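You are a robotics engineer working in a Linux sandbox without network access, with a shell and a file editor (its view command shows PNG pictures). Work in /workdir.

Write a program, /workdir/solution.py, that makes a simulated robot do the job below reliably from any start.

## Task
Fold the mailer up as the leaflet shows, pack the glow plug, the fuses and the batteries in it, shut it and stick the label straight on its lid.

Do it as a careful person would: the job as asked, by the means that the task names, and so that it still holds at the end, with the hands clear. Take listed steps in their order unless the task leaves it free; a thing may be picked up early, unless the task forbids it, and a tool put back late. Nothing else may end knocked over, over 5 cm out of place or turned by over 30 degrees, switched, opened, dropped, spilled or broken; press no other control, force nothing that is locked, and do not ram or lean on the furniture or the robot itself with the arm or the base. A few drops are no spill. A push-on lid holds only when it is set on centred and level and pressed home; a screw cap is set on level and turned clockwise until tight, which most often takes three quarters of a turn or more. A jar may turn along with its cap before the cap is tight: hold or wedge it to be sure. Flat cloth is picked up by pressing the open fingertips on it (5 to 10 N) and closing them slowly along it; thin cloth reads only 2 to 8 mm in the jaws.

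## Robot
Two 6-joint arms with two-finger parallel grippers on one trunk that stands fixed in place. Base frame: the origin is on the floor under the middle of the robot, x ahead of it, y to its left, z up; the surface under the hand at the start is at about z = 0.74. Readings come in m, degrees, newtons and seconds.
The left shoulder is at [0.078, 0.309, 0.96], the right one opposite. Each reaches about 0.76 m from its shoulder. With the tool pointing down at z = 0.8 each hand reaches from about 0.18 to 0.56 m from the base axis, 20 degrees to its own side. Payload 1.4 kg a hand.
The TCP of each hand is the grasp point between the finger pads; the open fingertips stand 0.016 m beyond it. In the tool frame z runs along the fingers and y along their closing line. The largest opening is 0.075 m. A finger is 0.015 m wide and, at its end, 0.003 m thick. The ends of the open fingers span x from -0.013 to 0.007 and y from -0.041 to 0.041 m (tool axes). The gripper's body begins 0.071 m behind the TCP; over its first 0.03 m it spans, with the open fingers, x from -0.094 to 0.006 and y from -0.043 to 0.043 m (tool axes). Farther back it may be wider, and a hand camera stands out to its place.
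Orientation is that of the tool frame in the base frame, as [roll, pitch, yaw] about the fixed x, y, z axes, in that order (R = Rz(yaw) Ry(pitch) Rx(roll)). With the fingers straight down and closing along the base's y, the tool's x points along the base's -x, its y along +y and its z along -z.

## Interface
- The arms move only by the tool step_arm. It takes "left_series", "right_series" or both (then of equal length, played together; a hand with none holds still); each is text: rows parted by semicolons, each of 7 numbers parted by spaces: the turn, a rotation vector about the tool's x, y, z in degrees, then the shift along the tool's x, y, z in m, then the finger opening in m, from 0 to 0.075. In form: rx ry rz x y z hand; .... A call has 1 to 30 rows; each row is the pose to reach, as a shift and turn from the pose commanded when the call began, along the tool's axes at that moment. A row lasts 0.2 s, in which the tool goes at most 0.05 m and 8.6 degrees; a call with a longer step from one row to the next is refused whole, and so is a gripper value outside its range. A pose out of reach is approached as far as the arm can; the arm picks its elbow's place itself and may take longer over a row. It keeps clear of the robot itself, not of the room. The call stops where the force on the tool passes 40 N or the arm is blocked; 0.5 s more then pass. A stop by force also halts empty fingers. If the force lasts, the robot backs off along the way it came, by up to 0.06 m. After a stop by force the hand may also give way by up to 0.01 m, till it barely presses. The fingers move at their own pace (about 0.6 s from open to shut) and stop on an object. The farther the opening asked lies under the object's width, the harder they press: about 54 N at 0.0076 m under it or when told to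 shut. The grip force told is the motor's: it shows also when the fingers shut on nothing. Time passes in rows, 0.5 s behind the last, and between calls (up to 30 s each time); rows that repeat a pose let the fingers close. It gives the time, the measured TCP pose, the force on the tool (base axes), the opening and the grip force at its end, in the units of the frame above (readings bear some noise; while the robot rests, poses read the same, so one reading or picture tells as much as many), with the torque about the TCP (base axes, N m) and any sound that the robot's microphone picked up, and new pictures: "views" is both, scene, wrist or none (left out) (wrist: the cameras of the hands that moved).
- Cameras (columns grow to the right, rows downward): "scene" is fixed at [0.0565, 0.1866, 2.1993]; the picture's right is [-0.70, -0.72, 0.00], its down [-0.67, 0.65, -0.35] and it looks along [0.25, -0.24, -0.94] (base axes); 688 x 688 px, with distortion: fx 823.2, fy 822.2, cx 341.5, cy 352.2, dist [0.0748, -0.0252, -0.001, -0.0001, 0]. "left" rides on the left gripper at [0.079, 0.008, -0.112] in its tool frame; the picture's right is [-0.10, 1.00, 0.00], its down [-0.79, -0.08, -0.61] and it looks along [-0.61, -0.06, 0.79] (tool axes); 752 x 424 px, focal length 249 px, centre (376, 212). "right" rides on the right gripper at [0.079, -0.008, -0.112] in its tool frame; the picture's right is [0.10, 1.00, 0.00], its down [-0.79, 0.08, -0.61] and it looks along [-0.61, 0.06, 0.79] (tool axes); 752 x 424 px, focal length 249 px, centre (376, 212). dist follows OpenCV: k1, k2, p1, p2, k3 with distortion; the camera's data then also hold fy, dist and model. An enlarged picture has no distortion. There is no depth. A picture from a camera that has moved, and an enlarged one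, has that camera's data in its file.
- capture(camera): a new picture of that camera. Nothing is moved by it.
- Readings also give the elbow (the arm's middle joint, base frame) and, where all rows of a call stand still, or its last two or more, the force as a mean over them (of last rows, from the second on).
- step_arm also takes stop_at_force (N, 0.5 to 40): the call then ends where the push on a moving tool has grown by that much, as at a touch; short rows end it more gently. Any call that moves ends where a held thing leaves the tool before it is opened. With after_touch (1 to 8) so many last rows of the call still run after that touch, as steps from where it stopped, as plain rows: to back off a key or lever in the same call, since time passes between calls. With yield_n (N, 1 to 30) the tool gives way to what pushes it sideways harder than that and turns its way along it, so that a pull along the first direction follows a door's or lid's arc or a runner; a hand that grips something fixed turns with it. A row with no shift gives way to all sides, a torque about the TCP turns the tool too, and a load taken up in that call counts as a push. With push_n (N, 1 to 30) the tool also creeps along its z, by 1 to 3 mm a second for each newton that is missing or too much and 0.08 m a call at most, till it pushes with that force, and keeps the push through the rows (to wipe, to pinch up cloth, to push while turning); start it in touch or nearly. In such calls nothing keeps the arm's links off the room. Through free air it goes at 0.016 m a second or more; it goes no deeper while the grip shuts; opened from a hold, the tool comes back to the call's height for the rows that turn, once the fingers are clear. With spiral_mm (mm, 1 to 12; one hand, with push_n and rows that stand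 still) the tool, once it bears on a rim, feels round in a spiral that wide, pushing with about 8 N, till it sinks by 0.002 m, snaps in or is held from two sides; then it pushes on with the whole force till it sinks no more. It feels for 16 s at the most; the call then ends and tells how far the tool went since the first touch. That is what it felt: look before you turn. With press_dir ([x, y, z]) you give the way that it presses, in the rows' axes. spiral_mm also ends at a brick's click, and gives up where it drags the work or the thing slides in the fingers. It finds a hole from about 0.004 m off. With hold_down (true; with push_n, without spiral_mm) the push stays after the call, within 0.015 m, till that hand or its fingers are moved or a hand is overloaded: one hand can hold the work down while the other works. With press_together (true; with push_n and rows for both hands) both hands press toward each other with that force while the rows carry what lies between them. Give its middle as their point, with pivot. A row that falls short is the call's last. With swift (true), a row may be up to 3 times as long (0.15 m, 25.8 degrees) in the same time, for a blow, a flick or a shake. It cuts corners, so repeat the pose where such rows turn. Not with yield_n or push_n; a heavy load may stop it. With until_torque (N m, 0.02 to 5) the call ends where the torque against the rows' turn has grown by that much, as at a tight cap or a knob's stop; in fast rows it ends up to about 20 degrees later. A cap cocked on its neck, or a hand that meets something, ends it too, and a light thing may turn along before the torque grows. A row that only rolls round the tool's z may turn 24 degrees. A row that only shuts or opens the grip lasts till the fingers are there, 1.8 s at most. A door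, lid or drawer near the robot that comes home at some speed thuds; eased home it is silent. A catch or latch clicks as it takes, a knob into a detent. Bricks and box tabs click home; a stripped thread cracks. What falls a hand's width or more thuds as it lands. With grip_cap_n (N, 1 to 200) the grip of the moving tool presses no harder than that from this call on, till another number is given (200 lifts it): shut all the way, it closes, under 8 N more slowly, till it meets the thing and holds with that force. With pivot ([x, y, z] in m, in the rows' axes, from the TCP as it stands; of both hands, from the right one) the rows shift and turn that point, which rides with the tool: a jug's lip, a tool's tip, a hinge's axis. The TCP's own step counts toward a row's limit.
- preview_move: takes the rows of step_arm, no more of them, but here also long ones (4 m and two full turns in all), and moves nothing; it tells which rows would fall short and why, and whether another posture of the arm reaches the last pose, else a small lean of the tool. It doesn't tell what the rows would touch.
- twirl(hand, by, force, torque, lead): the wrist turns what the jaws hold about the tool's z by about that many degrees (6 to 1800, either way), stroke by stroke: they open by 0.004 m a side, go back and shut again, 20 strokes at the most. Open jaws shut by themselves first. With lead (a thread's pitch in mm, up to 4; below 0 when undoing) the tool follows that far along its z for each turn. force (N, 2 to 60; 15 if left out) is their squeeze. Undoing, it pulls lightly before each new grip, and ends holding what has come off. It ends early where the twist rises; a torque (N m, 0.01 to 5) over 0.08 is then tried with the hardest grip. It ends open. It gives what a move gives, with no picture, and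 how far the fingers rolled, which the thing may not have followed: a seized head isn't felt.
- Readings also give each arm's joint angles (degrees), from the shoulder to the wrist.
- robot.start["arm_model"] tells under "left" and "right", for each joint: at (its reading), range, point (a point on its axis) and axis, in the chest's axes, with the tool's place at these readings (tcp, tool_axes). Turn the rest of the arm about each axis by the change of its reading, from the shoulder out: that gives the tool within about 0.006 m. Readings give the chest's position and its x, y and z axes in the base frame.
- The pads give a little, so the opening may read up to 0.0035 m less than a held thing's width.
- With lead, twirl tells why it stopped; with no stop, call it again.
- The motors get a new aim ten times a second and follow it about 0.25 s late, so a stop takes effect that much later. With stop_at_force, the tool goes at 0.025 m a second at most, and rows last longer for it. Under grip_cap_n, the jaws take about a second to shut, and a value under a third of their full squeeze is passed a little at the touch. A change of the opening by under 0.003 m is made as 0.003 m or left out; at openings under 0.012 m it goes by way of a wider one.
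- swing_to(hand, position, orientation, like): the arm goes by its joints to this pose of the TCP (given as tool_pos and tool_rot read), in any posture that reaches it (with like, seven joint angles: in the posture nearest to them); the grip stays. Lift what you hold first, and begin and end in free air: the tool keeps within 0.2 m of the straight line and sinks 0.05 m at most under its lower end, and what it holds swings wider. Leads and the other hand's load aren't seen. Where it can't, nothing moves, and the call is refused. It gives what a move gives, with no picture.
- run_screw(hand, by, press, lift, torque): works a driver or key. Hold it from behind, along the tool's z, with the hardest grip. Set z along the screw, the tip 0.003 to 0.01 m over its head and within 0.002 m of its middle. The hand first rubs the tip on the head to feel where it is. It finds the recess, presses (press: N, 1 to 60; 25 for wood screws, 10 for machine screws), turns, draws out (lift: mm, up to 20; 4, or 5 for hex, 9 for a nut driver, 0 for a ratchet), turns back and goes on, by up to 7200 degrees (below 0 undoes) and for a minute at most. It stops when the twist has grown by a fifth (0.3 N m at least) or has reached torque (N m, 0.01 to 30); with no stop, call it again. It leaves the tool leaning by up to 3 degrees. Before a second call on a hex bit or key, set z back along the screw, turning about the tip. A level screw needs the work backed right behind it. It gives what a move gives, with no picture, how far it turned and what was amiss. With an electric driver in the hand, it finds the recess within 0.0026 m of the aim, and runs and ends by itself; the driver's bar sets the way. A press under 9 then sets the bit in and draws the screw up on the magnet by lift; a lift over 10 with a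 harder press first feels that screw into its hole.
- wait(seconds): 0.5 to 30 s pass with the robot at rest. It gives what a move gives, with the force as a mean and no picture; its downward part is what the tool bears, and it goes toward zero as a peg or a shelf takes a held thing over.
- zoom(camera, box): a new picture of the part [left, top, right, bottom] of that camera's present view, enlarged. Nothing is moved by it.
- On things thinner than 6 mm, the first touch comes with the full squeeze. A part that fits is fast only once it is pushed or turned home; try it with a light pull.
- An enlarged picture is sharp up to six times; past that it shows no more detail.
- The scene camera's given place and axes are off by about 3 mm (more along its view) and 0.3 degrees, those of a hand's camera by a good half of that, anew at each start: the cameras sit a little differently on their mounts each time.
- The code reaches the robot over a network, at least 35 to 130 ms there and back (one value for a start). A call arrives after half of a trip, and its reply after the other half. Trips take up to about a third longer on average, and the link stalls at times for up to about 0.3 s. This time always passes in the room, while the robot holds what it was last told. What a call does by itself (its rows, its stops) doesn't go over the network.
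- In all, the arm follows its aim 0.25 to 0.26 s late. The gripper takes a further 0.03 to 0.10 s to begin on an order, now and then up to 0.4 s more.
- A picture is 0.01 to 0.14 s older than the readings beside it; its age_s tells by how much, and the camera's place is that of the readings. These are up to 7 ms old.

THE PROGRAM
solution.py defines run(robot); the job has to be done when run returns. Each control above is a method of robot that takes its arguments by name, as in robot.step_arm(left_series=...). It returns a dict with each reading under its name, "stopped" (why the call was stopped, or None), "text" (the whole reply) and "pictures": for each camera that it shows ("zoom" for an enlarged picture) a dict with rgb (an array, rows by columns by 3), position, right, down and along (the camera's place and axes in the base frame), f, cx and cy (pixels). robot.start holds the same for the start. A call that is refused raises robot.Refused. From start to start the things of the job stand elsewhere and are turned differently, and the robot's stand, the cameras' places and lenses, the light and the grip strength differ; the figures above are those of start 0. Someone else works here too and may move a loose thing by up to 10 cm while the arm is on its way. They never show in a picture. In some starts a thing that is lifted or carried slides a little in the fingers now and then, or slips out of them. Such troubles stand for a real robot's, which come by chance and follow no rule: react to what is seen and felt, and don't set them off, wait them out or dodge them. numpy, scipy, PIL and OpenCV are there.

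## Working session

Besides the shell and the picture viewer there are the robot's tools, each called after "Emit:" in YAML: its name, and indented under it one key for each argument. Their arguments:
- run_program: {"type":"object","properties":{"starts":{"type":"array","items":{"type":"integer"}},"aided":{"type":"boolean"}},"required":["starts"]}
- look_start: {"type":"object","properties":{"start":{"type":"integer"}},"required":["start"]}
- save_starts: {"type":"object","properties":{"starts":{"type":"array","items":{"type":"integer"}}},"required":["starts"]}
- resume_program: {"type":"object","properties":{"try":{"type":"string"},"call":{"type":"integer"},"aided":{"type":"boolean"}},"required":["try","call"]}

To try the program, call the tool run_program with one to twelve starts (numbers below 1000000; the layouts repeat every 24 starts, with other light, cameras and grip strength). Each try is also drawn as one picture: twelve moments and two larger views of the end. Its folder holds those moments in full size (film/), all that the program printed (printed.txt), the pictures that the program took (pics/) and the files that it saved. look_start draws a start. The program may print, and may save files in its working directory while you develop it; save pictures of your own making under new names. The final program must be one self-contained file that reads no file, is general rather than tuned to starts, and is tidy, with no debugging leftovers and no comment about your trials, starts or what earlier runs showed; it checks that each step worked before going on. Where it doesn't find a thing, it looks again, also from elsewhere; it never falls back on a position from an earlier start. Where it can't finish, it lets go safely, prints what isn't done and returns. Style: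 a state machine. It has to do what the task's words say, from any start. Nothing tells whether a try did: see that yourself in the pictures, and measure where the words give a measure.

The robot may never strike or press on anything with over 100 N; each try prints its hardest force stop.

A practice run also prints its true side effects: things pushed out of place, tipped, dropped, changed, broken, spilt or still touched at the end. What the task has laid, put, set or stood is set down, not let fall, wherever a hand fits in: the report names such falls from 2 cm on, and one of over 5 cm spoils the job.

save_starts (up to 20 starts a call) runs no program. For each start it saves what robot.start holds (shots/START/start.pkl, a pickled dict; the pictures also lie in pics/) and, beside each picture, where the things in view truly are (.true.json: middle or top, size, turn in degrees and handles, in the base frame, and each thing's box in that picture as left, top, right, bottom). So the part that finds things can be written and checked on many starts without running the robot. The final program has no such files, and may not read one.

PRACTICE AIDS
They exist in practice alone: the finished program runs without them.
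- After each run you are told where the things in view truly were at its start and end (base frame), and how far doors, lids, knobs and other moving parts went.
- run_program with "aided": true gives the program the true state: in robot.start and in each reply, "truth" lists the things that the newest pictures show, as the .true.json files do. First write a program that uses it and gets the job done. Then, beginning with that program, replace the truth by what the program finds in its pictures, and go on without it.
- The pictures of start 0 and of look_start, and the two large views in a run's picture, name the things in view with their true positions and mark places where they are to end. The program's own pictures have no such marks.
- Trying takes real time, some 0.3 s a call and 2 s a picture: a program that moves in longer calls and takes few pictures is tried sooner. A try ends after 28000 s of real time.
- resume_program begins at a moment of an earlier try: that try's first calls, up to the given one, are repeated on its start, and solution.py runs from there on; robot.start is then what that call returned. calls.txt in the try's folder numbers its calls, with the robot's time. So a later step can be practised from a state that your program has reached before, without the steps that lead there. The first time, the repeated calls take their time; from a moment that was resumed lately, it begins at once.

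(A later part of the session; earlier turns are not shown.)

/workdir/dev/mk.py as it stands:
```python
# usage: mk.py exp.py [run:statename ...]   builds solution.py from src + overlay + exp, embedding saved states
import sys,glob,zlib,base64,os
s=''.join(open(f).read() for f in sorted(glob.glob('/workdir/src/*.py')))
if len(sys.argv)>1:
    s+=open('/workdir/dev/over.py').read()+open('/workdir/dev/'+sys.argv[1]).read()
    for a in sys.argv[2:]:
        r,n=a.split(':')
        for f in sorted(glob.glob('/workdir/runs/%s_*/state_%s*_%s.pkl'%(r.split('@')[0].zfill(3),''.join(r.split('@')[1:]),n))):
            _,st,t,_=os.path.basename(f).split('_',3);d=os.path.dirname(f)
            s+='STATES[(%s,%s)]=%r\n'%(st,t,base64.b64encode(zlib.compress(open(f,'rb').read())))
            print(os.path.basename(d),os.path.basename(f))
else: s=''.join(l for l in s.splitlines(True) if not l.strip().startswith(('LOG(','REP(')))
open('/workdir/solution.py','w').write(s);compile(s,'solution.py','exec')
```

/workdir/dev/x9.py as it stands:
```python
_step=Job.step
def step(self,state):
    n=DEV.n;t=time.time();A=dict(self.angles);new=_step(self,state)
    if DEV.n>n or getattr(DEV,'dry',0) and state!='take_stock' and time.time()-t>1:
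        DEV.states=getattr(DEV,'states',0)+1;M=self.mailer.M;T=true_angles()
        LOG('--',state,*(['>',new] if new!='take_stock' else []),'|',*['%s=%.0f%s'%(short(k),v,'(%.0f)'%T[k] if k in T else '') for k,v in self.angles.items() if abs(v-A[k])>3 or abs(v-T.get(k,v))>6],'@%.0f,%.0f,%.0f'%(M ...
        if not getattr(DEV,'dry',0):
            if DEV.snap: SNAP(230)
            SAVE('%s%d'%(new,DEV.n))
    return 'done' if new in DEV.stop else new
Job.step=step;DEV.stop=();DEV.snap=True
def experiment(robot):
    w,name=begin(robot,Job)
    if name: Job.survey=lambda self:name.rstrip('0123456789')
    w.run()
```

```bash
cd /workdir && ls src dev && wc -l src/* && python3 dev/mk.py x9.py && cat dev/dryall.sh dev/drysum.sh
```

```text
dev:
a.png
an3.py
an4.py
an6.py
b.png
b.sh
cal.pkl
chk.py
dry.py
dryall.sh
dryr.py
drysum.sh
e1.py
e2.py
e3.py
e4.py
e5.py
e6.py
e7.py
e8.py
e9.py
ed.py
k.py
lg.sh
lga.sh
lgb.sh
lib.py
m0.png
m1.png
m2.png
m3.png
mk.py
mont.py
ob.py
off.py
over.py
rect.py
replay.py
rmap.py
sheet.py
t1.py
t10.py
t11.py
t12.py
t13.py
t14.py
t15.py
t16.py
t17.py
t18.py
t19.py
t2.py
t20.py
t21.py
t22.py
t23.py
t24.py
t25.py
t26.py
t27.py
t28.py
t29.py
t3.py
t30.py
t31.py
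t32.py
t33.py
t34.py
t35.py
t36.py
t37.py
t38.py
t39.py
t4.py
t40.py
t41.py
t42.py
t5.py
t6.py
t7.py
t8.py
t9.py
v.sh
vis.py
vt.py
warn.py
x1.py
x10.py
x11.py
x12.py
x13.py
x14.py
x15.py
x16.py
x17.py
x18.py
x19.py
x2.py
x3.py
x4.py
x5.py
x6.py
x7.py
x8.py
x9.py

src:
00_geom.py
10_arm.py
20_model.py
30_vision.py
35_things.py
38_moves.py
40_skills.py
45_goods.py
50_plan.py
60_job.py
   122 src/00_geom.py
   297 src/10_arm.py
    99 src/20_model.py
   315 src/30_vision.py
   131 src/35_things.py
   380 src/38_moves.py
   548 src/40_skills.py
   233 src/45_goods.py
   147 src/50_plan.py
   328 src/60_job.py
  2600 total
#!/bin/bash
cd /workdir; export OMP_NUM_THREADS=1 OPENBLAS_NUM_THREADS=1
L=${@:-$(seq 0 23)}
echo $L | tr ' ' '\n' | xargs -P2 -n1 python3 dev/dry.py
#!/bin/bash
for n in ${@:-$(seq 0 23)}; do f=/tmp/dry/start$n/log.txt
echo "L$n t=$(tail -1 $f | cut -c1-6) drags=$(grep -c ' drag ' $f) moves=$(grep -c ' move \[' $f) hands=$(grep '!hands' $f | awk '{print $3}' | sort -n | head -3 | tr '\n' ,) shelf=$(grep '!shelf' $f | awk '{print $3}' | sort -n | head -2| tr '\n' ,) $(grep -e TROUBLE -e TRACE -e Stopped $f | cut -c1-200 | sort -k2 -u | head -3)"
done
```

```bash
cd /workdir && cat src/00_geom.py src/10_arm.py
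```

```text
"""Folds a roll-end mailer, packs three cartons in it, shuts it and labels it.

Lengths are in millimetres, angles in degrees and forces in newtons; heights count from the table top.
The mailer's frame has its origin under the middle of the base, +y towards the lid and +x to the right.
A hand's pose is that of the middle of its fingertips, with the tool's axes.
"""
import re
from collections import Counter
from itertools import product, takewhile

import cv2
import numpy as np
from scipy.ndimage import map_coordinates
from scipy.spatial import cKDTree
from scipy.spatial.transform import Rotation

TABLE_Z = 740.0
UP = np.array([0.0, 0.0, 1.0])
HANDS = ('left', 'right')


class Trouble(Exception):
    """A step did not go as it should."""


# ---------------------------------------------------------------- geometry

def sin(a):
    return np.sin(np.radians(a))


def cos(a):
    return np.cos(np.radians(a))


def wrap(a, period=360):
    return (a + period / 2) % period - period / 2


def unit(v):
    return np.asarray(v, float) / np.linalg.norm(v)


def heading(a):
    return np.array([cos(a), sin(a), 0.0])


def bearing(v):
    return np.degrees(np.arctan2(v[1], v[0]))


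def turn(v):
    """Rotation matrix of a rotation vector."""
    return cv2.Rodrigues(np.radians(np.asarray(v, float)))[0]


def turn_of(R):
    return np.degrees(Rotation.from_matrix(R).as_rotvec())


def pose(p=(0, 0, 0), R=None):
    T = np.eye(4)
    T[:3, 3] = p
    if R is not None:
        T[:3, :3] = R
    return T


def flat_pose(x, y, yaw):
    return pose([x, y, 0], turn(UP * yaw))


def inv(T):
    return pose(-T[:3, :3].T @ T[:3, 3], T[:3, :3].T)


def apply(T, X):
    return np.asarray(X, float) @ T[:3, :3].T + T[:3, 3]


def shifted(T, v):
    return pose(T[:3, 3] + v, T[:3, :3])


def blend(A, B, t):
    return pose(A[:3, 3] + (B[:3, 3] - A[:3, 3]) * t, A[:3, :3] @ turn(turn_of(A[:3, :3].T @ B[:3, :3]) * t))


def gap(A, B):
    """Distance and angle between two poses."""
    return np.linalg.norm(A[:3, 3] - B[:3, 3]), np.linalg.norm(turn_of(A[:3, :3].T @ B[:3, :3]))


def rigid(axes):
    u, _, v = np.linalg.svd(np.array(axes, float).T)
    return u @ v


def attitude(camera, *leans):
    """Fingers down and the camera at a bearing; then the hand's top leans, by (bearing, angle) in turn."""
    R = np.column_stack([heading(camera), heading(camera - 90), -UP])
    for towards, angle in leans:
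        R = turn(heading(towards + 90) * angle) @ R
    return R


def rectangle(x0, x1, y0, y1):
    return np.array([(x0, y0), (x1, y0), (x1, y1), (x0, y1)], float)


def outside(outline, X):
    """How far points lie outside a convex, anticlockwise outline (negative: inside)."""
    edge = np.roll(outline, -1, 0) - outline
    normal = np.c_[edge[:, 1], -edge[:, 0]] / np.linalg.norm(edge, axis=1)[:, None]
    return (X[..., :2] @ normal.T - (outline * normal).sum(1)).max(-1)


def slope(f, x, h=0.05):
    """Jacobian by differences."""
    y = f(x)
    return np.array([(f(x + h * e) - y) / h for e in np.eye(len(x))]).T


# ---------------------------------------------------------------- arms

JOINTS = [0, 1, 3, 4, 5, 6]
TIP = pose([1, 0, 16])                                            # the fingertips, seen from the TCP
SERVO_GIVE = np.degrees(1 / np.array([80, 80, 80, 13, 13, 10.0]))   # degrees per N m
GEAR_GIVE = np.array([0.08, 0.065, 0.065, 0.2, 0.2, 0.2])         # the part that the readings miss
FRICTION = np.array([0.45, 1.1, 0.85, 0.65, 0.65, 0.65])          # how far a joint trails its command
SAG = np.array([0, -0.14, -0.03, 0, 0, 0])
NO_FORCE = np.zeros(3)
OPEN = 75


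def finger_points(opening=0.0):
    """Points on the two fingers, in the hand's frame."""
    points = []
    for z in np.arange(0, -72, -1.5):
        back = np.interp(z, [-71, -51, 0], [-96, -56, -6])
        thick = np.interp(z, [-76, -26, -16, 0], [25, 8, 6, 3])
        points += [(x, s * (opening / 2 + t), z) for x in np.linspace(back, 6, 5) for t in (0, thick) for s in (1, -1)]
    return np.array(points)


SHUT_FINGERS = finger_points()
HAND_POINTS = np.vstack([
    SHUT_FINGERS[::7],
    [(x, y, z) for x in np.linspace(-95, 5, 8) for y in np.linspace(-46, 46, 7) for z in (-87, -106)],      # body
    [(30 * cos(a) - 45, 30 * sin(a), -z) for a in range(0, 360, 45) for z in range(120, 241, 20)],         # motor
    [(x, y, z) for x in range(0, 101, 20) for y in (-22, 0, 22) for z in (-124, -150)]])                   # camera
UPPER_POINTS = HAND_POINTS[HAND_POINTS[:, 2] < -30]
WRIST = np.array([-45, 0, -185])
WRIST_POINTS = np.array([(x, 32 * cos(a), 32 * sin(a)) for a in range(0, 360, 30) for x in (40, 56, 72, 88)])


def standing(R, x, y, z=0.0, opening=0.0):
    """The pose in which the lowest point of the fingers is at height z."""
    return pose([x, y, z - (finger_points(opening)[:20] @ R[2]).min()], R)


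class Arm:
    """Kinematics of one arm, what it was last told, and where it truly is."""

    def __init__(self, name, start):
        model = start['arm_model'][name]
        chest = np.array(start['chest position']) * 1000 - UP * TABLE_Z
        self.name = name
        self.side = 1 if name == 'left' else -1
        self.zero = np.array(model['at'])[JOINTS]
        self.low, self.high = np.array(model['range'])[JOINTS].T
        self.low[2] = max(self.low[2], 22)      # the robot never quite stretches its elbow
        self.points = np.array(model['point'])[JOINTS] * 1000 + chest
        self.axes = np.array([unit(a) for a in np.array(model['axis'])[JOINTS]])
        self.end = pose(np.array(model['tcp']) * 1000 + chest, rigid(model['tool_axes'])) @ TIP
        self.offset = np.zeros(6)       # true joint angles less their readings
        self.trim = np.zeros(6)         # added to the command to take out what is left of the friction
        self.sense = np.zeros(6)        # the way each joint last moved
        self.force = NO_FORCE
        self.shape = HAND_POINTS        # with those of what it carries
        self.read(start)
        self.opening = min(self.width, OPEN)
        self.resign()

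    def read(self, reply):
        R = Rotation.from_euler('xyz', reply[self.name + '_tool_rot'], degrees=True).as_matrix()
        self.reading = pose(np.array(reply[self.name + '_tool_pos']) * 1000 - UP * TABLE_Z, R) @ TIP
        self.angles = self.solve(self.reading, np.array(reply[self.name + '_joint angles'])[JOINTS])[0]
        self.width = reply[self.name + '_gripper_width'] * 1000
        self.felt = np.array(reply[self.name + '_contact_force'])

    def resign(self):
        """After a stop the robot holds the pose that it reads."""
        self.command, self.force, self.trim = self.reading, NO_FORCE, np.zeros(6)
        self.slack = 0.0        # by how much the command is in doubt, after a stop or rows that fell short
        self.aim = self.angles + self.offset

    def forward(self, q, jacobian=False):
        T, points, axes = np.eye(4), [], []
        for point, axis, angle in zip(self.points, self.axes, q - self.zero):
            points.append(apply(T, point))
            axes.append(T[:3, :3] @ axis)
            R = turn(axis * angle)
            T = T @ pose(point - R @ point, R)
        T = T @ self.end
        if not jacobian:
            return T
        return T, np.vstack([np.radians(np.cross(axes, T[:3, 3] - points).T), np.transpose(axes)])

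    def solve(self, T, q, lever=3.0):
        """Joint angles for a pose, from a guess, and by how much they miss it. A degree counts as lever millimetres."""
        def step_with(J):
            return J.T @ np.linalg.solve(J @ J.T + 0.03 * np.eye(6), error)

        weight = np.repeat([1, lever], 3)
        for _ in range(40):
            F, J = self.forward(q, True)
            error = np.r_[T[:3, 3] - F[:3, 3], turn_of(T[:3, :3] @ F[:3, :3].T)] * weight
            if np.abs(error).max() < 0.02:
                break
            step = step_with(J * weight[:, None])
            stuck = np.where(step < 0, q <= self.low, q >= self.high)
            if stuck.any():
                step = step_with(J * np.outer(weight, ~stuck))
            last, q = q, np.clip(q + step * min(1, 25 / (np.abs(step).max() + 1e-9)), self.low, self.high)
            if np.abs(q - last).max() < 0.01:
                break
        return q, np.linalg.norm(error)

    def posture(self, T):
        """Joint angles for a pose anywhere, or None if it is out of reach."""
        swing = bearing(T[:3, 3] - self.points[0])
        roll = wrap(swing + 180 - bearing(T[:3, 0]))
        q, miss = self.solve(T, np.array([-self.side * swing, 45, 75, 50, 90, -self.side * np.clip(roll, -110, 110)]))
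        return q if miss < 1 and (q > self.low + 2).all() and (q < self.high - 2).all() else None

    def body(self, T, shape=None):
        """Points on the hand in a pose, and on the motor that stands out from its wrist, away from the shoulder."""
        wrist = apply(T, WRIST)
        across = heading(bearing(wrist - self.points[0]) + 90)
        out = unit(np.cross(T[:3, 2], across))
        motor = wrist + WRIST_POINTS @ [out, across, np.cross(out, across)]
        return np.vstack([apply(T, self.shape if shape is None else shape), motor])

    def torques(self, q, force):
        return np.degrees(self.forward(q, True)[1][:3].T @ force) / 1000

    def true_pose(self, offset=None):
        offset = self.offset if offset is None else offset
        return self.forward(self.angles + offset - GEAR_GIVE * self.torques(self.angles, self.force))

    def order(self, q, force):
        """The pose to command so that the joints come to q while the fingertips push with this force."""
        self.sense = np.clip(self.sense + (q - self.aim) / 0.05, -1, 1)
        self.trim = self.trim * np.exp(-np.abs(q - self.aim).max() / 20)
        self.aim, self.force = q, force
        lead = FRICTION * self.sense + SAG + self.trim + (SERVO_GIVE + GEAR_GIVE) * self.torques(q, force)
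        return self.forward(np.clip(q - self.offset + lead, self.low, self.high))


class Path:
    """Rows of one hand: joint angles, the force to push with and the opening."""

    def __init__(self, arm):
        self.arm, self.rows = arm, []
        self.q, self.force, self.opening = arm.aim, arm.force, arm.opening

    @property
    def pose(self):
        return self.arm.forward(self.q)

    def add(self, q, force):
        self.q, self.force = q, force
        self.rows.append((q, force, self.opening))

    def to(self, T, force=NO_FORCE, step=30, rows=1, within=12):
        """In a straight line. At the end of its reach the hand leans rather than fall short."""
        A, before = self.pose, self.force
        distance, angle = gap(A, T)
        n = int(max(rows, np.ceil(distance / step), np.ceil(angle / 7)))
        for t in np.arange(1, n + 1) / n:
            q, miss = self.arm.solve(blend(A, T, t), self.q, 0.8)
            if miss > within:
                raise Trouble('the %s hand cannot reach its place' % self.arm.name)
            self.add(q, before + (force - before) * t)
        return self

    def by(self, v, **options):
        return self.to(shifted(self.pose, v), **options)

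    def swing(self, T):
        """By the joints, through free air."""
        start, goal = self.q, self.arm.posture(T)
        if goal is None:
            raise Trouble('the %s hand cannot reach its place' % self.arm.name)
        distance, angle = gap(self.pose, T)
        n = int(max(1, np.ceil(distance / 38), np.ceil(angle / 7), np.ceil(np.abs(goal - start).max() / 9)))
        for t in np.arange(1, n + 1) / n:
            self.add(start + (goal - start) * t, NO_FORCE)
        return self

    def grip(self, opening):
        self.opening = min(opening, OPEN)
        return self

    def dwell(self, rows=1):
        for _ in range(rows):
            self.add(self.q, self.force)
        return self


class Rig:
    """The robot: plays paths and takes pictures."""

    def __init__(self, robot):
        self.robot = robot
        self.arms = {name: Arm(name, robot.start) for name in HANDS}
        self.clicks = 0
        self.resting = True

    def take(self, reply):
        for arm in self.arms.values():
            if arm.name + '_tool_pos' in reply:
                arm.read(reply)
        self.clicks += str(reply.get('heard')).count('click')
        return reply

    def play(self, *paths, loaded=False, **options):
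        """Plays the paths together. Raises Trouble if the robot stops on the way or, when loaded, loses its load."""
        n, self.resting = max(len(p.rows) for p in paths), False
        arms = [p.dwell(n - len(p.rows)).arm for p in paths]
        rows = [[(p.arm.order(*p.rows[i][:2]), p.rows[i][2]) for p in paths] for i in range(n)]
        while rows:
            rows = self.short_steps(arms, rows)
            series = {arm.name + '_series': '; '.join(self.row_text(arm, *row[k]) for row in rows[:30])
                      for k, arm in enumerate(arms)}
            reply = self.take(self.robot.step_arm(**series, **options))
            ends = [self.reached(arm, reply) for arm in arms]
            stopped, played = reply['stopped'], min(len(rows), *[row for row, _ in ends])
            for arm, (T, opening), (_, short) in zip(arms, rows[played - 1], ends):
                arm.command = blend(T, arm.reading, short / max(short, gap(T, arm.reading)[0], 1))
                arm.opening, arm.slack = opening, arm.slack + short
            if stopped and 'left the tool' in stopped and not loaded:
                played = min(int(re.search(r'\d+', stopped).group()), len(rows) - 1)
                for arm in arms:
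                    arm.command, arm.slack = arm.reading, arm.slack + 1
            elif stopped:
                for arm in arms:
                    arm.resign()
                    arm.slack = 1.0
                raise Trouble(stopped)
            rows = rows[played:]
            if rows and played < 30 and max(arm.slack for arm in arms) > 25:
                raise Trouble('a hand cannot follow its way')

    @staticmethod
    def reached(arm, reply):
        """The row at which a call has ended if an arm fell short there, and by how much it did."""
        for key, note in reply.items():
            if 'out of reach' in key and not any(name in key for name in HANDS if name != arm.name):
                short = re.search(r'short by ([\d.]+) m', note)
                return int(re.search(r'\d+', note).group()), 1 + 1000 * float(short.group(1)) if short else 10
        return 30, 0

    @staticmethod
    def short_steps(arms, rows):
        """The same rows, with more between those that lie too far apart."""
        steps, last = [], [arm.command for arm in arms]
        for row in rows:
            parts = max(int(max(d / 44, a / 8)) + 1 for d, a in map(gap, last, [T for T, _ in row]))
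            for t in np.arange(1, parts + 1) / parts:
                steps.append([(blend(A, B, t), opening) for A, (B, opening) in zip(last, row)])
            last = [T for T, _ in row]
        return steps

    @staticmethod
    def row_text(arm, T, opening):
        D = TIP @ inv(arm.command) @ T @ inv(TIP)
        return ' '.join('%.5f' % v for v in np.r_[turn_of(D[:3, :3]), D[:3, 3] / 1000, opening / 1000])

    def swing_to(self, arm, q):
        """Moves an arm to joint angles by the robot's own means, after which its command is known."""
        tool = arm.forward(q) @ inv(TIP)
        self.take(self.robot.swing_to(
            hand=arm.name, position=((tool[:3, 3] + UP * TABLE_Z) / 1000).tolist(),
            orientation=Rotation.from_matrix(tool[:3, :3]).as_euler('xyz', degrees=True).tolist(), like=np.insert(q, 2, 0).tolist()))
        self.resting = False
        self.rest()
        arm.resign()
        arm.command = tool @ TIP

    def settle(self, arm, T, within=1.5, tries=3):
        """Brings a free hand that is near a pose onto it."""
        for _ in range(tries):
            self.rest()
            if gap(arm.true_pose(), T)[0] <= within:
                break
            goal = arm.solve(T, arm.aim)[0]
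            lag = arm.aim - (arm.angles + arm.offset)
            arm.trim = np.clip(arm.trim + 0.8 * lag, -1.5, 1.5)
            path = Path(arm)
            path.add(goal, NO_FORCE)
            self.play(path)

    def wait(self, seconds):
        self.take(self.robot.wait(seconds=seconds))

    def rest(self):
        """Waits until the arms have come to rest."""
        for _ in range(4):
            if not self.resting:
                before = np.array([arm.angles for arm in self.arms.values()])
                self.wait(0.5)
                self.resting = abs(before - [arm.angles for arm in self.arms.values()]).max() < 1.2

    def picture(self, camera):
        self.rest()
        return Picture(self.take(self.robot.capture(camera=camera))['pictures'][camera], camera)
```

```bash
cd /workdir && (dev/dryall.sh 0 2 4 7 > /tmp/dry.out 2>&1 &) ; cat src/20_model.py src/38_moves.py
```

```text
# ---------------------------------------------------------------- the mailer's shape

HALF = 1.4      # half the thickness of the card


def quarter(x, y, r, first):
    return [(x + r * cos(a), y + r * sin(a)) for a in first + np.linspace(0, 90, 5)]


def cut_pattern():
    """For each panel: its parent, a point on its crease, the way away from the crease, and its outline."""
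    flap = [(-77.7, 224.3), (77.7, 224.3)] + quarter(55.7, 255, 22, 0) + quarter(-55.7, 255, 22, 90)
    ear = [(90, 60), (138.5, 60), (142.5, 64), (142.5, 97), (118, 111), (90, 113)]
    wing = [(82, 117), (95, 120.3), (105, 127.3), (115, 139), (131.5, 163.5), (131.5, 201), (82, 218)]
    inner = [(158, -54), (214.7, -51), (214.7, 51), (158, 54)]
    panels = {'base': (None, (0, 0), (0, 1), rectangle(-93.2, 93.2, -56.6, 56.6)),
              'front': ('base', (0, -56.6), (0, -1), rectangle(-90, 90, -114.8, -56.6)),
              'back': ('base', (0, 56.6), (0, 1), rectangle(-90, 90, 56.6, 114.8)),
              'lid': ('back', (0, 114.8), (0, 1), rectangle(-82, 82, 114.8, 224.3)),
              'flap': ('lid', (0, 224.3), (0, 1), flap)}
    for s, side in ((1, 'right '), (-1, 'left ')):
        def mirrored(outline, t=1):
            return (np.array(outline) * (s, t))[::s * t]
        panels[side + 'front ear'] = ('front', (s * 90, 0), (s, 0), mirrored(ear, -1))
        panels[side + 'back ear'] = ('back', (s * 90, 0), (s, 0), mirrored(ear))
        panels[side + 'outer'] = ('base', (s * 93.2, 0), (s, 0), mirrored(rectangle(93.2, 151.2, -58.2, 58.2)))
        panels[side + 'top'] = (side + 'outer', (s * 151.2, 0), (s, 0), mirrored(rectangle(151.2, 158, -55, 55)))
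        panels[side + 'inner'] = (side + 'top', (s * 158, 0), (s, 0), mirrored(inner))
        panels[side + 'wing'] = ('lid', (s * 82, 0), (s, 0), mirrored(wing))
    return ({n: p[0] for n, p in panels.items()}, {n: np.r_[p[1], 0.0] for n, p in panels.items()},
            {n: np.r_[p[2], 0.0] for n, p in panels.items()}, {n: np.array(p[3], float) for n, p in panels.items()})


PARENT, CREASE, AWAY, OUTLINE = cut_pattern()
PANELS = list(PARENT)
SLOTS = [rectangle(x - 2.2, x + 2.2, y - 12, y + 12) for x in (-86.2, 86.2) for y in (-30, 30)]


def panel_frames(angles):
    """Where each panel's flat coordinates lie in the mailer's frame at these crease angles."""
    frames = {'base': pose(UP * HALF)}
    for name in PANELS[1:]:
        away = AWAY[name]
        R = turn(np.array([away[1], -away[0], 0]) * angles[name])
        frames[name] = frames[PARENT[name]] @ pose(CREASE[name] - R @ CREASE[name], R)
    return frames


def edge_samples(spacing=4):
    """Points along all cut edges and creases: panel number, place, tangent, outward normal, is a crease."""
    samples = []
    loops = [(name, OUTLINE[name], 1) for name in PANELS] + [('base', slot, -1) for slot in SLOTS]
    for name, outline, sign in loops:
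        joined = [other for other in PANELS if PARENT[other] == name or PARENT[name] == other]
        for a, b in zip(outline, np.roll(outline, -1, 0)):
            along = unit(b - a)
            out = sign * np.array([along[1], -along[0]])
            n = max(1, int(np.linalg.norm(b - a) / spacing))
            for p in a + np.outer((np.arange(n) + 0.5) / n, b - a):
                notch = name == 'front' and abs(p[0]) < 12 and p[1] < -114
                tab = name.endswith('inner') and abs(p[0]) > 214 and 18 < abs(p[1]) < 42
                beyond = [other for other in joined if outside(OUTLINE[other], p + out / 2) < 0]
                if not notch and beyond in ([], [PARENT[name]]):
                    samples.append([PANELS.index(name), *(p + out * 3 * tab), 0, *along, 0, *out, 0, len(beyond)])
    samples = np.array(samples)
    return samples[:, 0].astype(int), samples[:, 1:4], samples[:, 4:7], samples[:, 7:10], samples[:, 10] > 0


EDGE_PANEL, EDGE_POINT, EDGE_TANGENT, EDGE_OUT, EDGE_IS_CREASE = edge_samples()


def card_met(frames, eye, X, skip=None):
    """For rays from the eye through points X: how far along (1 at X) each first meets card, and which panel."""
    depth, which = np.full(len(X), np.inf), np.full(len(X), -1)
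    for i, name in enumerate(PANELS):
        back = inv(frames[name])
        origin = apply(back, eye)
        rays = apply(back, X) - origin
        t = (np.sign(origin[2]) * HALF - origin[2]) / np.where(abs(rays[:, 2]) < 1e-9, 1e-9, rays[:, 2])
        spot = origin + t[:, None] * rays
        met = (t > 0) & (t < depth) & (outside(OUTLINE[name], spot) < 0)
        if name == 'base':
            met &= outside(SLOTS[-1], abs(spot)) > 0
        if skip is not None:
            met &= skip != i
        depth[met], which[met] = t[met], i
    return depth, which



def card_distance(angles, X):
    """How near points in the mailer's frame come to the card."""
    nearest = np.inf
    for name, F in panel_frames(angles).items():
        Y = apply(inv(F), X)
        Y = Y[abs(Y[:, 2]) < 40]
        nearest = min(nearest, np.hypot(np.maximum(outside(OUTLINE[name], Y), 0), Y[:, 2]).min(initial=40))
    return nearest


# ---------------------------------------------------------------- where fingers meet the card

CARD = 2 * HALF
WALL = 61       # the height of a double wall
LID = 60.5      # the height of the shut lid
ELASTIC = 16    # a crease bent by less than this springs back all the way
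WALLS = ('front', 'back')
SIDES = {1: 'right', -1: 'left'}
KEPT = 0.55     # the share of a deep bend that stays
MIDDLE = pose([0, 40, 0])       # the flat mailer turns in the least room about this point
LIFTED = 10     # from this angle on, fingers get under a panel's edge
UPRIGHT = 64    # an ear that stays at this angle is folded


def on_edge(panel, angles, x, R, overlap):
    """Shut fingers that bear on a panel's free edge from outside and reach past it by the overlap."""
    F, away = panel_frames(angles)[panel], AWAY[panel]
    edge = away * (OUTLINE[panel] @ away[:2]).max() + abs(np.cross(away, UP)) * x
    along, normal = F[:3, :3] @ away, F[:3, 2]
    inward = -R[:, 1] * np.sign(R[:, 1] @ away)
    face = unit(np.cross(np.cross(away, UP), inward))
    face = unit(face * -np.sign(face @ R[:, 2]) + 0.17 * inward)
    tip = apply(F, edge - UP * HALF) - overlap * (face if face @ normal > 0 else along)
    return pose(tip - 3 * inward, R)


def on_face(panel, angles, spot, R):
    """Shut fingers that bear on a panel's outer face, with their tips behind a spot on it."""
    F = panel_frames(angles)[panel]
    points = SHUT_FINGERS @ R.T @ F[:3, :3] + [*spot, 0]
    depth = points[outside(OUTLINE[panel], points) < 0, 2].max() + HALF
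    return pose(apply(F, [*spot, -depth]), R)


class Bend:
    """The way of a hand that bends a crease.

    place(angles) gives the hand's pose. panel is the one that it pushes: across, and inward to its crease.
    give tells how far other creases yield meanwhile.
    """

    def __init__(self, angles, crease, panel, place, push, inward=0.0, give=None):
        self.rest, self.crease, self.panel, self.place = dict(angles), crease, panel, place
        self.push, self.inward, self.give = push, inward, give or {}
        self.start = angles[crease]
        self.shift, self.outward, self.easing = np.zeros(3), 0.0, (45, 75)

    def load(self, angle):
        return np.clip((angle - self.start) / ELASTIC, 0, 1)

    def angles(self, angle):
        given = {name: self.rest[name] + give * self.load(angle) for name, give in self.give.items()}
        return {**self.rest, **given, self.crease: angle}

    def pose(self, angle):
        return shifted(self.place(self.angles(angle)), self.shift)

    def opening(self, angle):
        return 0

    def directions(self, angle):
        """Along the pushed panel, away from its crease, and across it."""
        F = panel_frames(self.angles(angle))[self.panel]
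        return F[:3, :3] @ AWAY[self.panel], F[:3, 2]

    def aside(self, angle):
        """The level direction in which the fingers come off the card."""
        along, across = self.directions(angle)
        upright_crease = self.panel.endswith(('ear', 'wing'))
        return heading(bearing(-across)) if upright_crease else AWAY[self.panel]

    def force(self, angle):
        along, across = self.directions(angle)
        return across * self.push * self.load(angle) + along * (self.outward - np.interp(angle, self.easing, [self.inward, 0]))

    def left_at(self, angle):
        """The angle that the crease keeps after it was bent to this one."""
        return max(self.start, KEPT * angle - np.interp(angle, [20, 130], [8, 0]))

    def outcome(self, angle):
        """The angles that all creases concerned keep."""
        given = {name: self.rest[name] + max(0, give - ELASTIC) for name, give in self.give.items()}
        return {**given, self.crease: self.left_at(angle)}


def room_under(panel, angles, R):
    """How far fingers can reach past a panel's edge before they meet the table."""
    return max(0, on_edge(panel, angles, 0, R, 0)[2, 3] - standing(R, 0, 0)[2, 3])


def edge_bend(angles, crease, panel, x, R, overlap, push, inward, give=None):
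    """A bend by a free edge, with as much of the overlap as there is room for."""
    overlap = min(overlap, room_under(panel, angles, R) / -R[2, 2])
    return Bend(angles, crease, panel, lambda bent: on_edge(panel, bent, x, R, overlap), push, inward, give)


class Prise(Bend):
    """Lifts a flat panel with one hand: one finger bears on the card behind the crease, and the other grips the edge."""

    def __init__(self, angles, panel, x, camera):
        super().__init__(angles, panel, panel, None, 0)
        away = AWAY[panel]
        edge = away * (OUTLINE[panel] @ away[:2]).max() + [x, 0, HALF]
        self.first, self.width = pose(edge + away * (5 - OPEN / 2), attitude(camera, (bearing(away), 2.2))), OPEN

    def pose(self, angle):
        away = AWAY[self.panel]
        pivot = self.first[:3, 3] - away * (self.width / 2 + 1.5) + UP * HALF
        R = turn(np.cross(away, UP) * (angle - self.start) / 1.1)
        return pose(pivot - R @ pivot, R) @ self.first

    def opening(self, angle):
        return OPEN


class Lift(Bend):
    """Lifts a flat side: the pad of an open finger bears on its edge from outside, and rises."""

    def __init__(self, angles, side):
        super().__init__(angles, side + ' outer', side + ' inner', None, 2.5, 9.5, {side + ' top': 30, side + ' inner': 16})
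        self.easing, self.sign = (2, 25), AWAY[self.panel][0]

    def pose(self, angle):
        T = on_edge(self.panel, self.angles(angle), 0, leaning(off_the_lid(self.rest), 7, self.sign), 0)
        return shifted(T, self.shift - T[:3, 1] * np.sign(T[0, 1]) * self.sign * (3 + self.opening(angle) / 2))

    def opening(self, angle):
        return 44


def leaning(forward, outward, sign):
    """With the lid away from the robot: a hand that leans back from the lid, and out to the side of that sign."""
    return attitude(-90, (-90, forward), (90 - 90 * sign, outward))


def off_the_lid(angles):
    """How far a hand over a side has to lean back to keep clear of the lid."""
    return np.interp(angles['back'], [58, 90], [0, 27])


def ear_bend(angles, ear):
    sign = AWAY[ear][0]

    def place(bent):
        angle = bent[ear]
        if 'front' in ear:
            R = leaning(np.interp(angle, [0, 150], [5, 25]), np.interp(angle, [0, 150], [20, 10]), sign)
            return on_face(ear, bent, (sign * 122, -84), R)
        R = leaning(np.interp(angle, [15, 85, 150], [0, 38, 45]), np.interp(angle, [70, 150], [45, 12]), sign)
        return on_face(ear, bent, (sign * 119, 80), R)

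    return Bend(angles, ear, ear, place, 1.8, 0.8)


def wing_bend(angles, wing):
    sign = AWAY[wing][0]

    def place(bent):
        angle = bent[wing]
        bent['lid'] += np.interp(angle, [40, 110, 150], [2, 0, -10]) * min(1, (angle - angles[wing]) / ELASTIC)
        return on_face(wing, bent, (sign * 112, 174), leaning(np.interp(angle, [15, 85, 155], [0, 35, 48]), 50, sign))

    return Bend(angles, wing, wing, place, 1.0, 0.8)


def on_base(sign):
    return standing(leaning(32, 12, sign), sign * 35, -2, CARD)


def over_wall(sign):
    """Fingertips on the base, from a hand that reaches over a double wall."""
    return standing(leaning(27, 15, sign), sign * 28, -6, CARD)


def on_wall(sign):
    return standing(leaning(28, 35, sign), sign * 89, -12, WALL)


def on_front(angles, camera, x, lean):
    """Fingers astride the front wall."""
    R = attitude(camera, (camera, lean), (-90, 90 - min(angles['front'], 90)))
    return pose(apply(panel_frames(angles)['front'], [x * cos(camera), -88, 0]), R)


def on_corner(angles, sign, lean, opening, panel):
    """Fingers astride the flap's crease, with the front one on the flap or the back one on the lid."""
    R = attitude(90 - 90 * sign, (90 - 90 * sign, 18), (-90, lean))
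    way = 1 if panel == 'flap' else -1
    spot = apply(panel_frames(angles)[panel], (sign * 15, 224.3 + 30 * way, -HALF))
    return pose(spot + R[:, 1] * np.sign(R[1, 1]) * way * opening / 2 - R[:, 2] * 2, R)


def on_flap(angles, sign):
    """Fingers that take the flap by its faces."""
    R = attitude(90 - 90 * sign, (90 - 90 * sign, 20), (-90, angles['back'] + angles['lid'] + angles['flap'] - 90))
    return pose(apply(panel_frames(angles)['flap'], (sign * 25, 236, 0)), R)


def between(stages, step=12):
    """Rows of numbers that lead from each stage to the next, without the first."""
    stages = np.array(stages, float)
    return [a + t * (b - a) for a, b in zip(stages, stages[1:])
            for t in np.linspace(0, 1, int(abs(b - a).max() / step) + 2)[1:]]


def on_ears(angles, sign, reach=35):
    """Open fingers whose slanting edges lie across the ears at one side, this far out: their pose and opening."""
    frames, side = panel_frames(angles), SIDES[sign]
    x, y = sign * (90 + reach), np.interp(reach, [28, 52.5], [111, 97])
    front, back = apply(frames[side + ' front ear'], (x, -y, 0)), apply(frames[side + ' back ear'], (x, y, 0))
    R = attitude(90 + 90 * sign, (90 - 90 * sign, 50))
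    return pose((front + back) / 2 + R @ [14, 0, 8], R), back[1] - front[1] - 9


def double_wall(sign):
    """The angles of a side that is rolled in."""
    return {SIDES[sign] + part: angle for part, angle in ((' outer', 90), (' top', 88), (' inner', 92), (' front ear', 90), (' back ear', 90))}


class Roll(Bend):
    """Raises a side wall and rolls its inner wall down: first with shut fingers, then between the two.

    Its angle is the outer wall's up to 90, and goes on with the turn of the inner wall.
    """

    def __init__(self, angles, side):
        super().__init__(angles, side + ' outer', side + ' inner', None, 1.7, 1.0)
        self.top, self.sign = side + ' top', AWAY[self.panel][0]
        turned = angles[self.top] + angles[self.panel]
        self.begun = 105 + turned if turned > 65 else 0      # the angle to which an earlier roll has left it
        self.room = min(36, (room_under(self.panel, angles, leaning(28, 37, self.sign)) - 4) / cos(40))

    def angles(self, angle):
        turned = max(self.rest[self.top] + self.rest[self.panel] + 15 * self.load(angle), angle - 90)
        top = min(turned * 0.72, 105)
        return {**self.rest, self.crease: min(angle, 90), self.top: top, self.panel: turned - top}

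    def grasp(self, angle):
        """The hand's pose and opening."""
        if angle < self.begun:
            T, opening = self.grasp(self.begun)
            frames = [panel_frames(self.angles(stage))[self.crease] for stage in (angle, self.begun)]
            return frames[0] @ inv(frames[1]) @ T, opening
        lean = np.interp(angle, [90, 180, 240], [30, 13, -7])
        R = leaning(31, lean, self.sign)
        outward = R[:, 1] * np.sign(R[0, 1]) * self.sign
        upper = on_edge(self.panel, self.angles(angle), 0, R, np.interp(angle, [45, 90, 220, 250], [self.room, 36, 36, 10]))
        upper = shifted(upper, -outward * np.interp(angle, [150, 225], [0, 3]))
        wall = 93.2 + HALF + np.interp(angle, [135, 190, 245], [30, 16, 4])
        opening = 72 if angle < 135 else np.clip((wall - self.sign * upper[0, 3]) / cos(lean), 14, 72)
        return shifted(upper, outward * opening / 2), opening

    def pose(self, angle):
        return self.grasp(angle)[0]

    def opening(self, angle):
        return self.grasp(angle)[1]

    def force(self, angle):
        along, across = self.directions(angle)
        wall = -AWAY[self.panel] * np.interp(angle, [200, 270], [0, 2])
        push = np.interp(angle, [60, 120, 160, 220, 240], [self.push, 3, 5.5, 5.5, 1]) * self.load(angle)
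        return across * push + along * np.interp(angle, [45, 90, 220, 240], [-1, 0, 0, 2]) + wall

    def outcome(self, angle):
        return double_wall(self.sign)


def has_handle(angles):
    """Whether the mailer can be taken by its front wall."""
    return angles['front'] > 45 > angles['lid']


def flat_spots(angles):
    """Where fingertips can bear on the mailer to drag it."""
    if angles['lid'] > 45:
        return [(0, 0, LID)]
    spots = [('base', 0, 0), ('lid', 0, 168), ('flap', 0, 248), ('back', 0, 85)]
    for sign, side in SIDES.items():
        spots += [(panel, sign * x, y) for panel, x, y in (
            ('base', 60, 0), (side + ' inner', 188, 0), (side + ' outer', 122, 0), ('front', 45, -84),
            (side + ' front ear', 112, -84), (side + ' back ear', 112, 84), (side + ' wing', 100, 180))]
    frames = panel_frames(angles)
    return [(x, y, CARD) for panel, x, y in spots if apply(frames[panel], (x, y, 0))[2] < 9]


# ---------------------------------------------------------------- the order of the folds

class Move:
    """A bend up to a goal, by the right hand (sign 1) or the left one (-1), and where the other hand holds the mailer.

    keys are poses that the hands pass, each with its hand's sign.
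    """

    def __init__(self, sign, bend, goal, held=None, holding='press'):
        self.sign, self.bend, self.goal, self.held, self.holding = sign, bend, goal, held, holding
        self.name = 'bending the %s to %d degrees' % (bend.crease, goal)
        poses = [bend.pose(angle) for angle in np.linspace(bend.start, goal, 4)]
        self.beside = shifted(poses[0], bend.aside(bend.start) * (9 if isinstance(bend, Lift) else 12))
        self.above = shifted(self.beside, -poses[0][:3, 2] * 55)
        self.keys = [(sign, T) for T in poses + [shifted(self.beside, bend.aside(bend.start) * bend.opening(bend.start) / 2), raised(self.above, 85)]]
        self.keys += [] if held is None else [(-sign, held), (-sign, raised(held, 85))]


def raised(T, height):
    return shifted(T, UP * max(0, height - T[2, 3]))


def wall_move(angles, side):
    """The next move that stands the back and the front wall up, with the lid to the left (side 1) or the right (-1)."""
    x, camera = -35 * side, 90 + 90 * side
    if any(angles[name] > 40 for name in PANELS if name.endswith('ear')):
        return None
    if angles['back'] < 30 and angles['flap'] < LIFTED:
        return Move(-side, Prise(angles, 'flap', x, camera), 42)
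    if angles['front'] < LIFTED:
        return Move(-side, Prise(angles, 'front', x, camera), 42)
    if angles['back'] < 60 and angles['front'] < 45:
        bend = edge_bend(angles, 'back', 'flap', 1.5 * x, attitude(camera, (90, 35)), 22, 1.3, 0.7, {'lid': 12, 'flap': 4})
        return Move(-side, bend, 131, standing(attitude(camera, (-90, 50)), 0, -35, CARD))
    if angles['front'] < 55:
        lean, y = (35, 35) if angles['back'] < 30 else (10, 13)
        bend = edge_bend(angles, 'front', 'front', x, attitude(camera, (-90, 45)), 16, 5, 2)
        return Move(side, bend, 142, standing(attitude(camera, (90, lean)), x, y, CARD))
    return None


def rolled(angles, sign):
    """Whether a side is a double wall. Only then does its outer wall stay upright."""
    outer, top, inner = (angles[SIDES[sign] + part] for part in (' outer', ' top', ' inner'))
    return outer > 80 and top + inner > 90


def holding_down(angles, sign):
    return over_wall(sign) if rolled(angles, sign) else on_base(sign)


def ear_move(angles):
    """The next move that folds an ear in, with the lid away from the robot."""
    for sign, side in SIDES.items():
        for ear in (side + ' back ear', side + ' front ear'):
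            if angles[ear] < UPRIGHT and angles[side + ' outer'] < 25:
                return Move(sign, ear_bend(angles, ear), 150, holding_down(angles, -sign))
    return None


def side_move(angles):
    """The next move that lifts both sides off the table, raises one and rolls it into a double wall."""
    rooms = {sign: room_under(side + ' inner', angles, leaning(0, 0, sign)) for sign, side in SIDES.items() if not rolled(angles, sign)}
    for sign in sorted(rooms, key=lambda sign: rooms[sign] >= 4):
        side, room, held = SIDES[sign], rooms[sign], holding_down(angles, -sign)
        outer, top, inner = (side + part for part in (' outer', ' top', ' inner'))
        if room < 4:
            return Move(sign, Lift(angles, side), 17, held)
        if room < 55 and angles[outer] < 45:
            R = leaning(off_the_lid(angles), 25, sign)
            return Move(sign, edge_bend(angles, outer, inner, 0, R, min(room - 2, 14), 1.7, 2, {top: 12, inner: 16}), 70, held)
        if rolled(angles, -sign):
            return Move(sign, Roll(angles, side), 250, on_front(angles, 90 + 90 * sign, 40, 42), 'pinch')
        return Move(sign, Roll(angles, side), 250, on_ears(angles, -sign)[0], 'clamp')
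    return None


def wing_move(angles, enough):
    """The next move that folds a wing of the lid to this angle, while the other hand pinches the front wall."""
    for sign, side in SIDES.items():
        if angles[side + ' wing'] < enough:
            return Move(sign, wing_bend(angles, side + ' wing'), 168, on_front(angles, 90 + 90 * sign, 40, 25), 'pinch')
    return None


def rehearse(angles, next_move):
    """All moves that follow from these angles, and the angles in the end."""
    moves = []
    while move := next_move(angles):
        moves.append(move)
        angles = {**angles, **move.bend.outcome(move.goal)}
    return moves, angles
```

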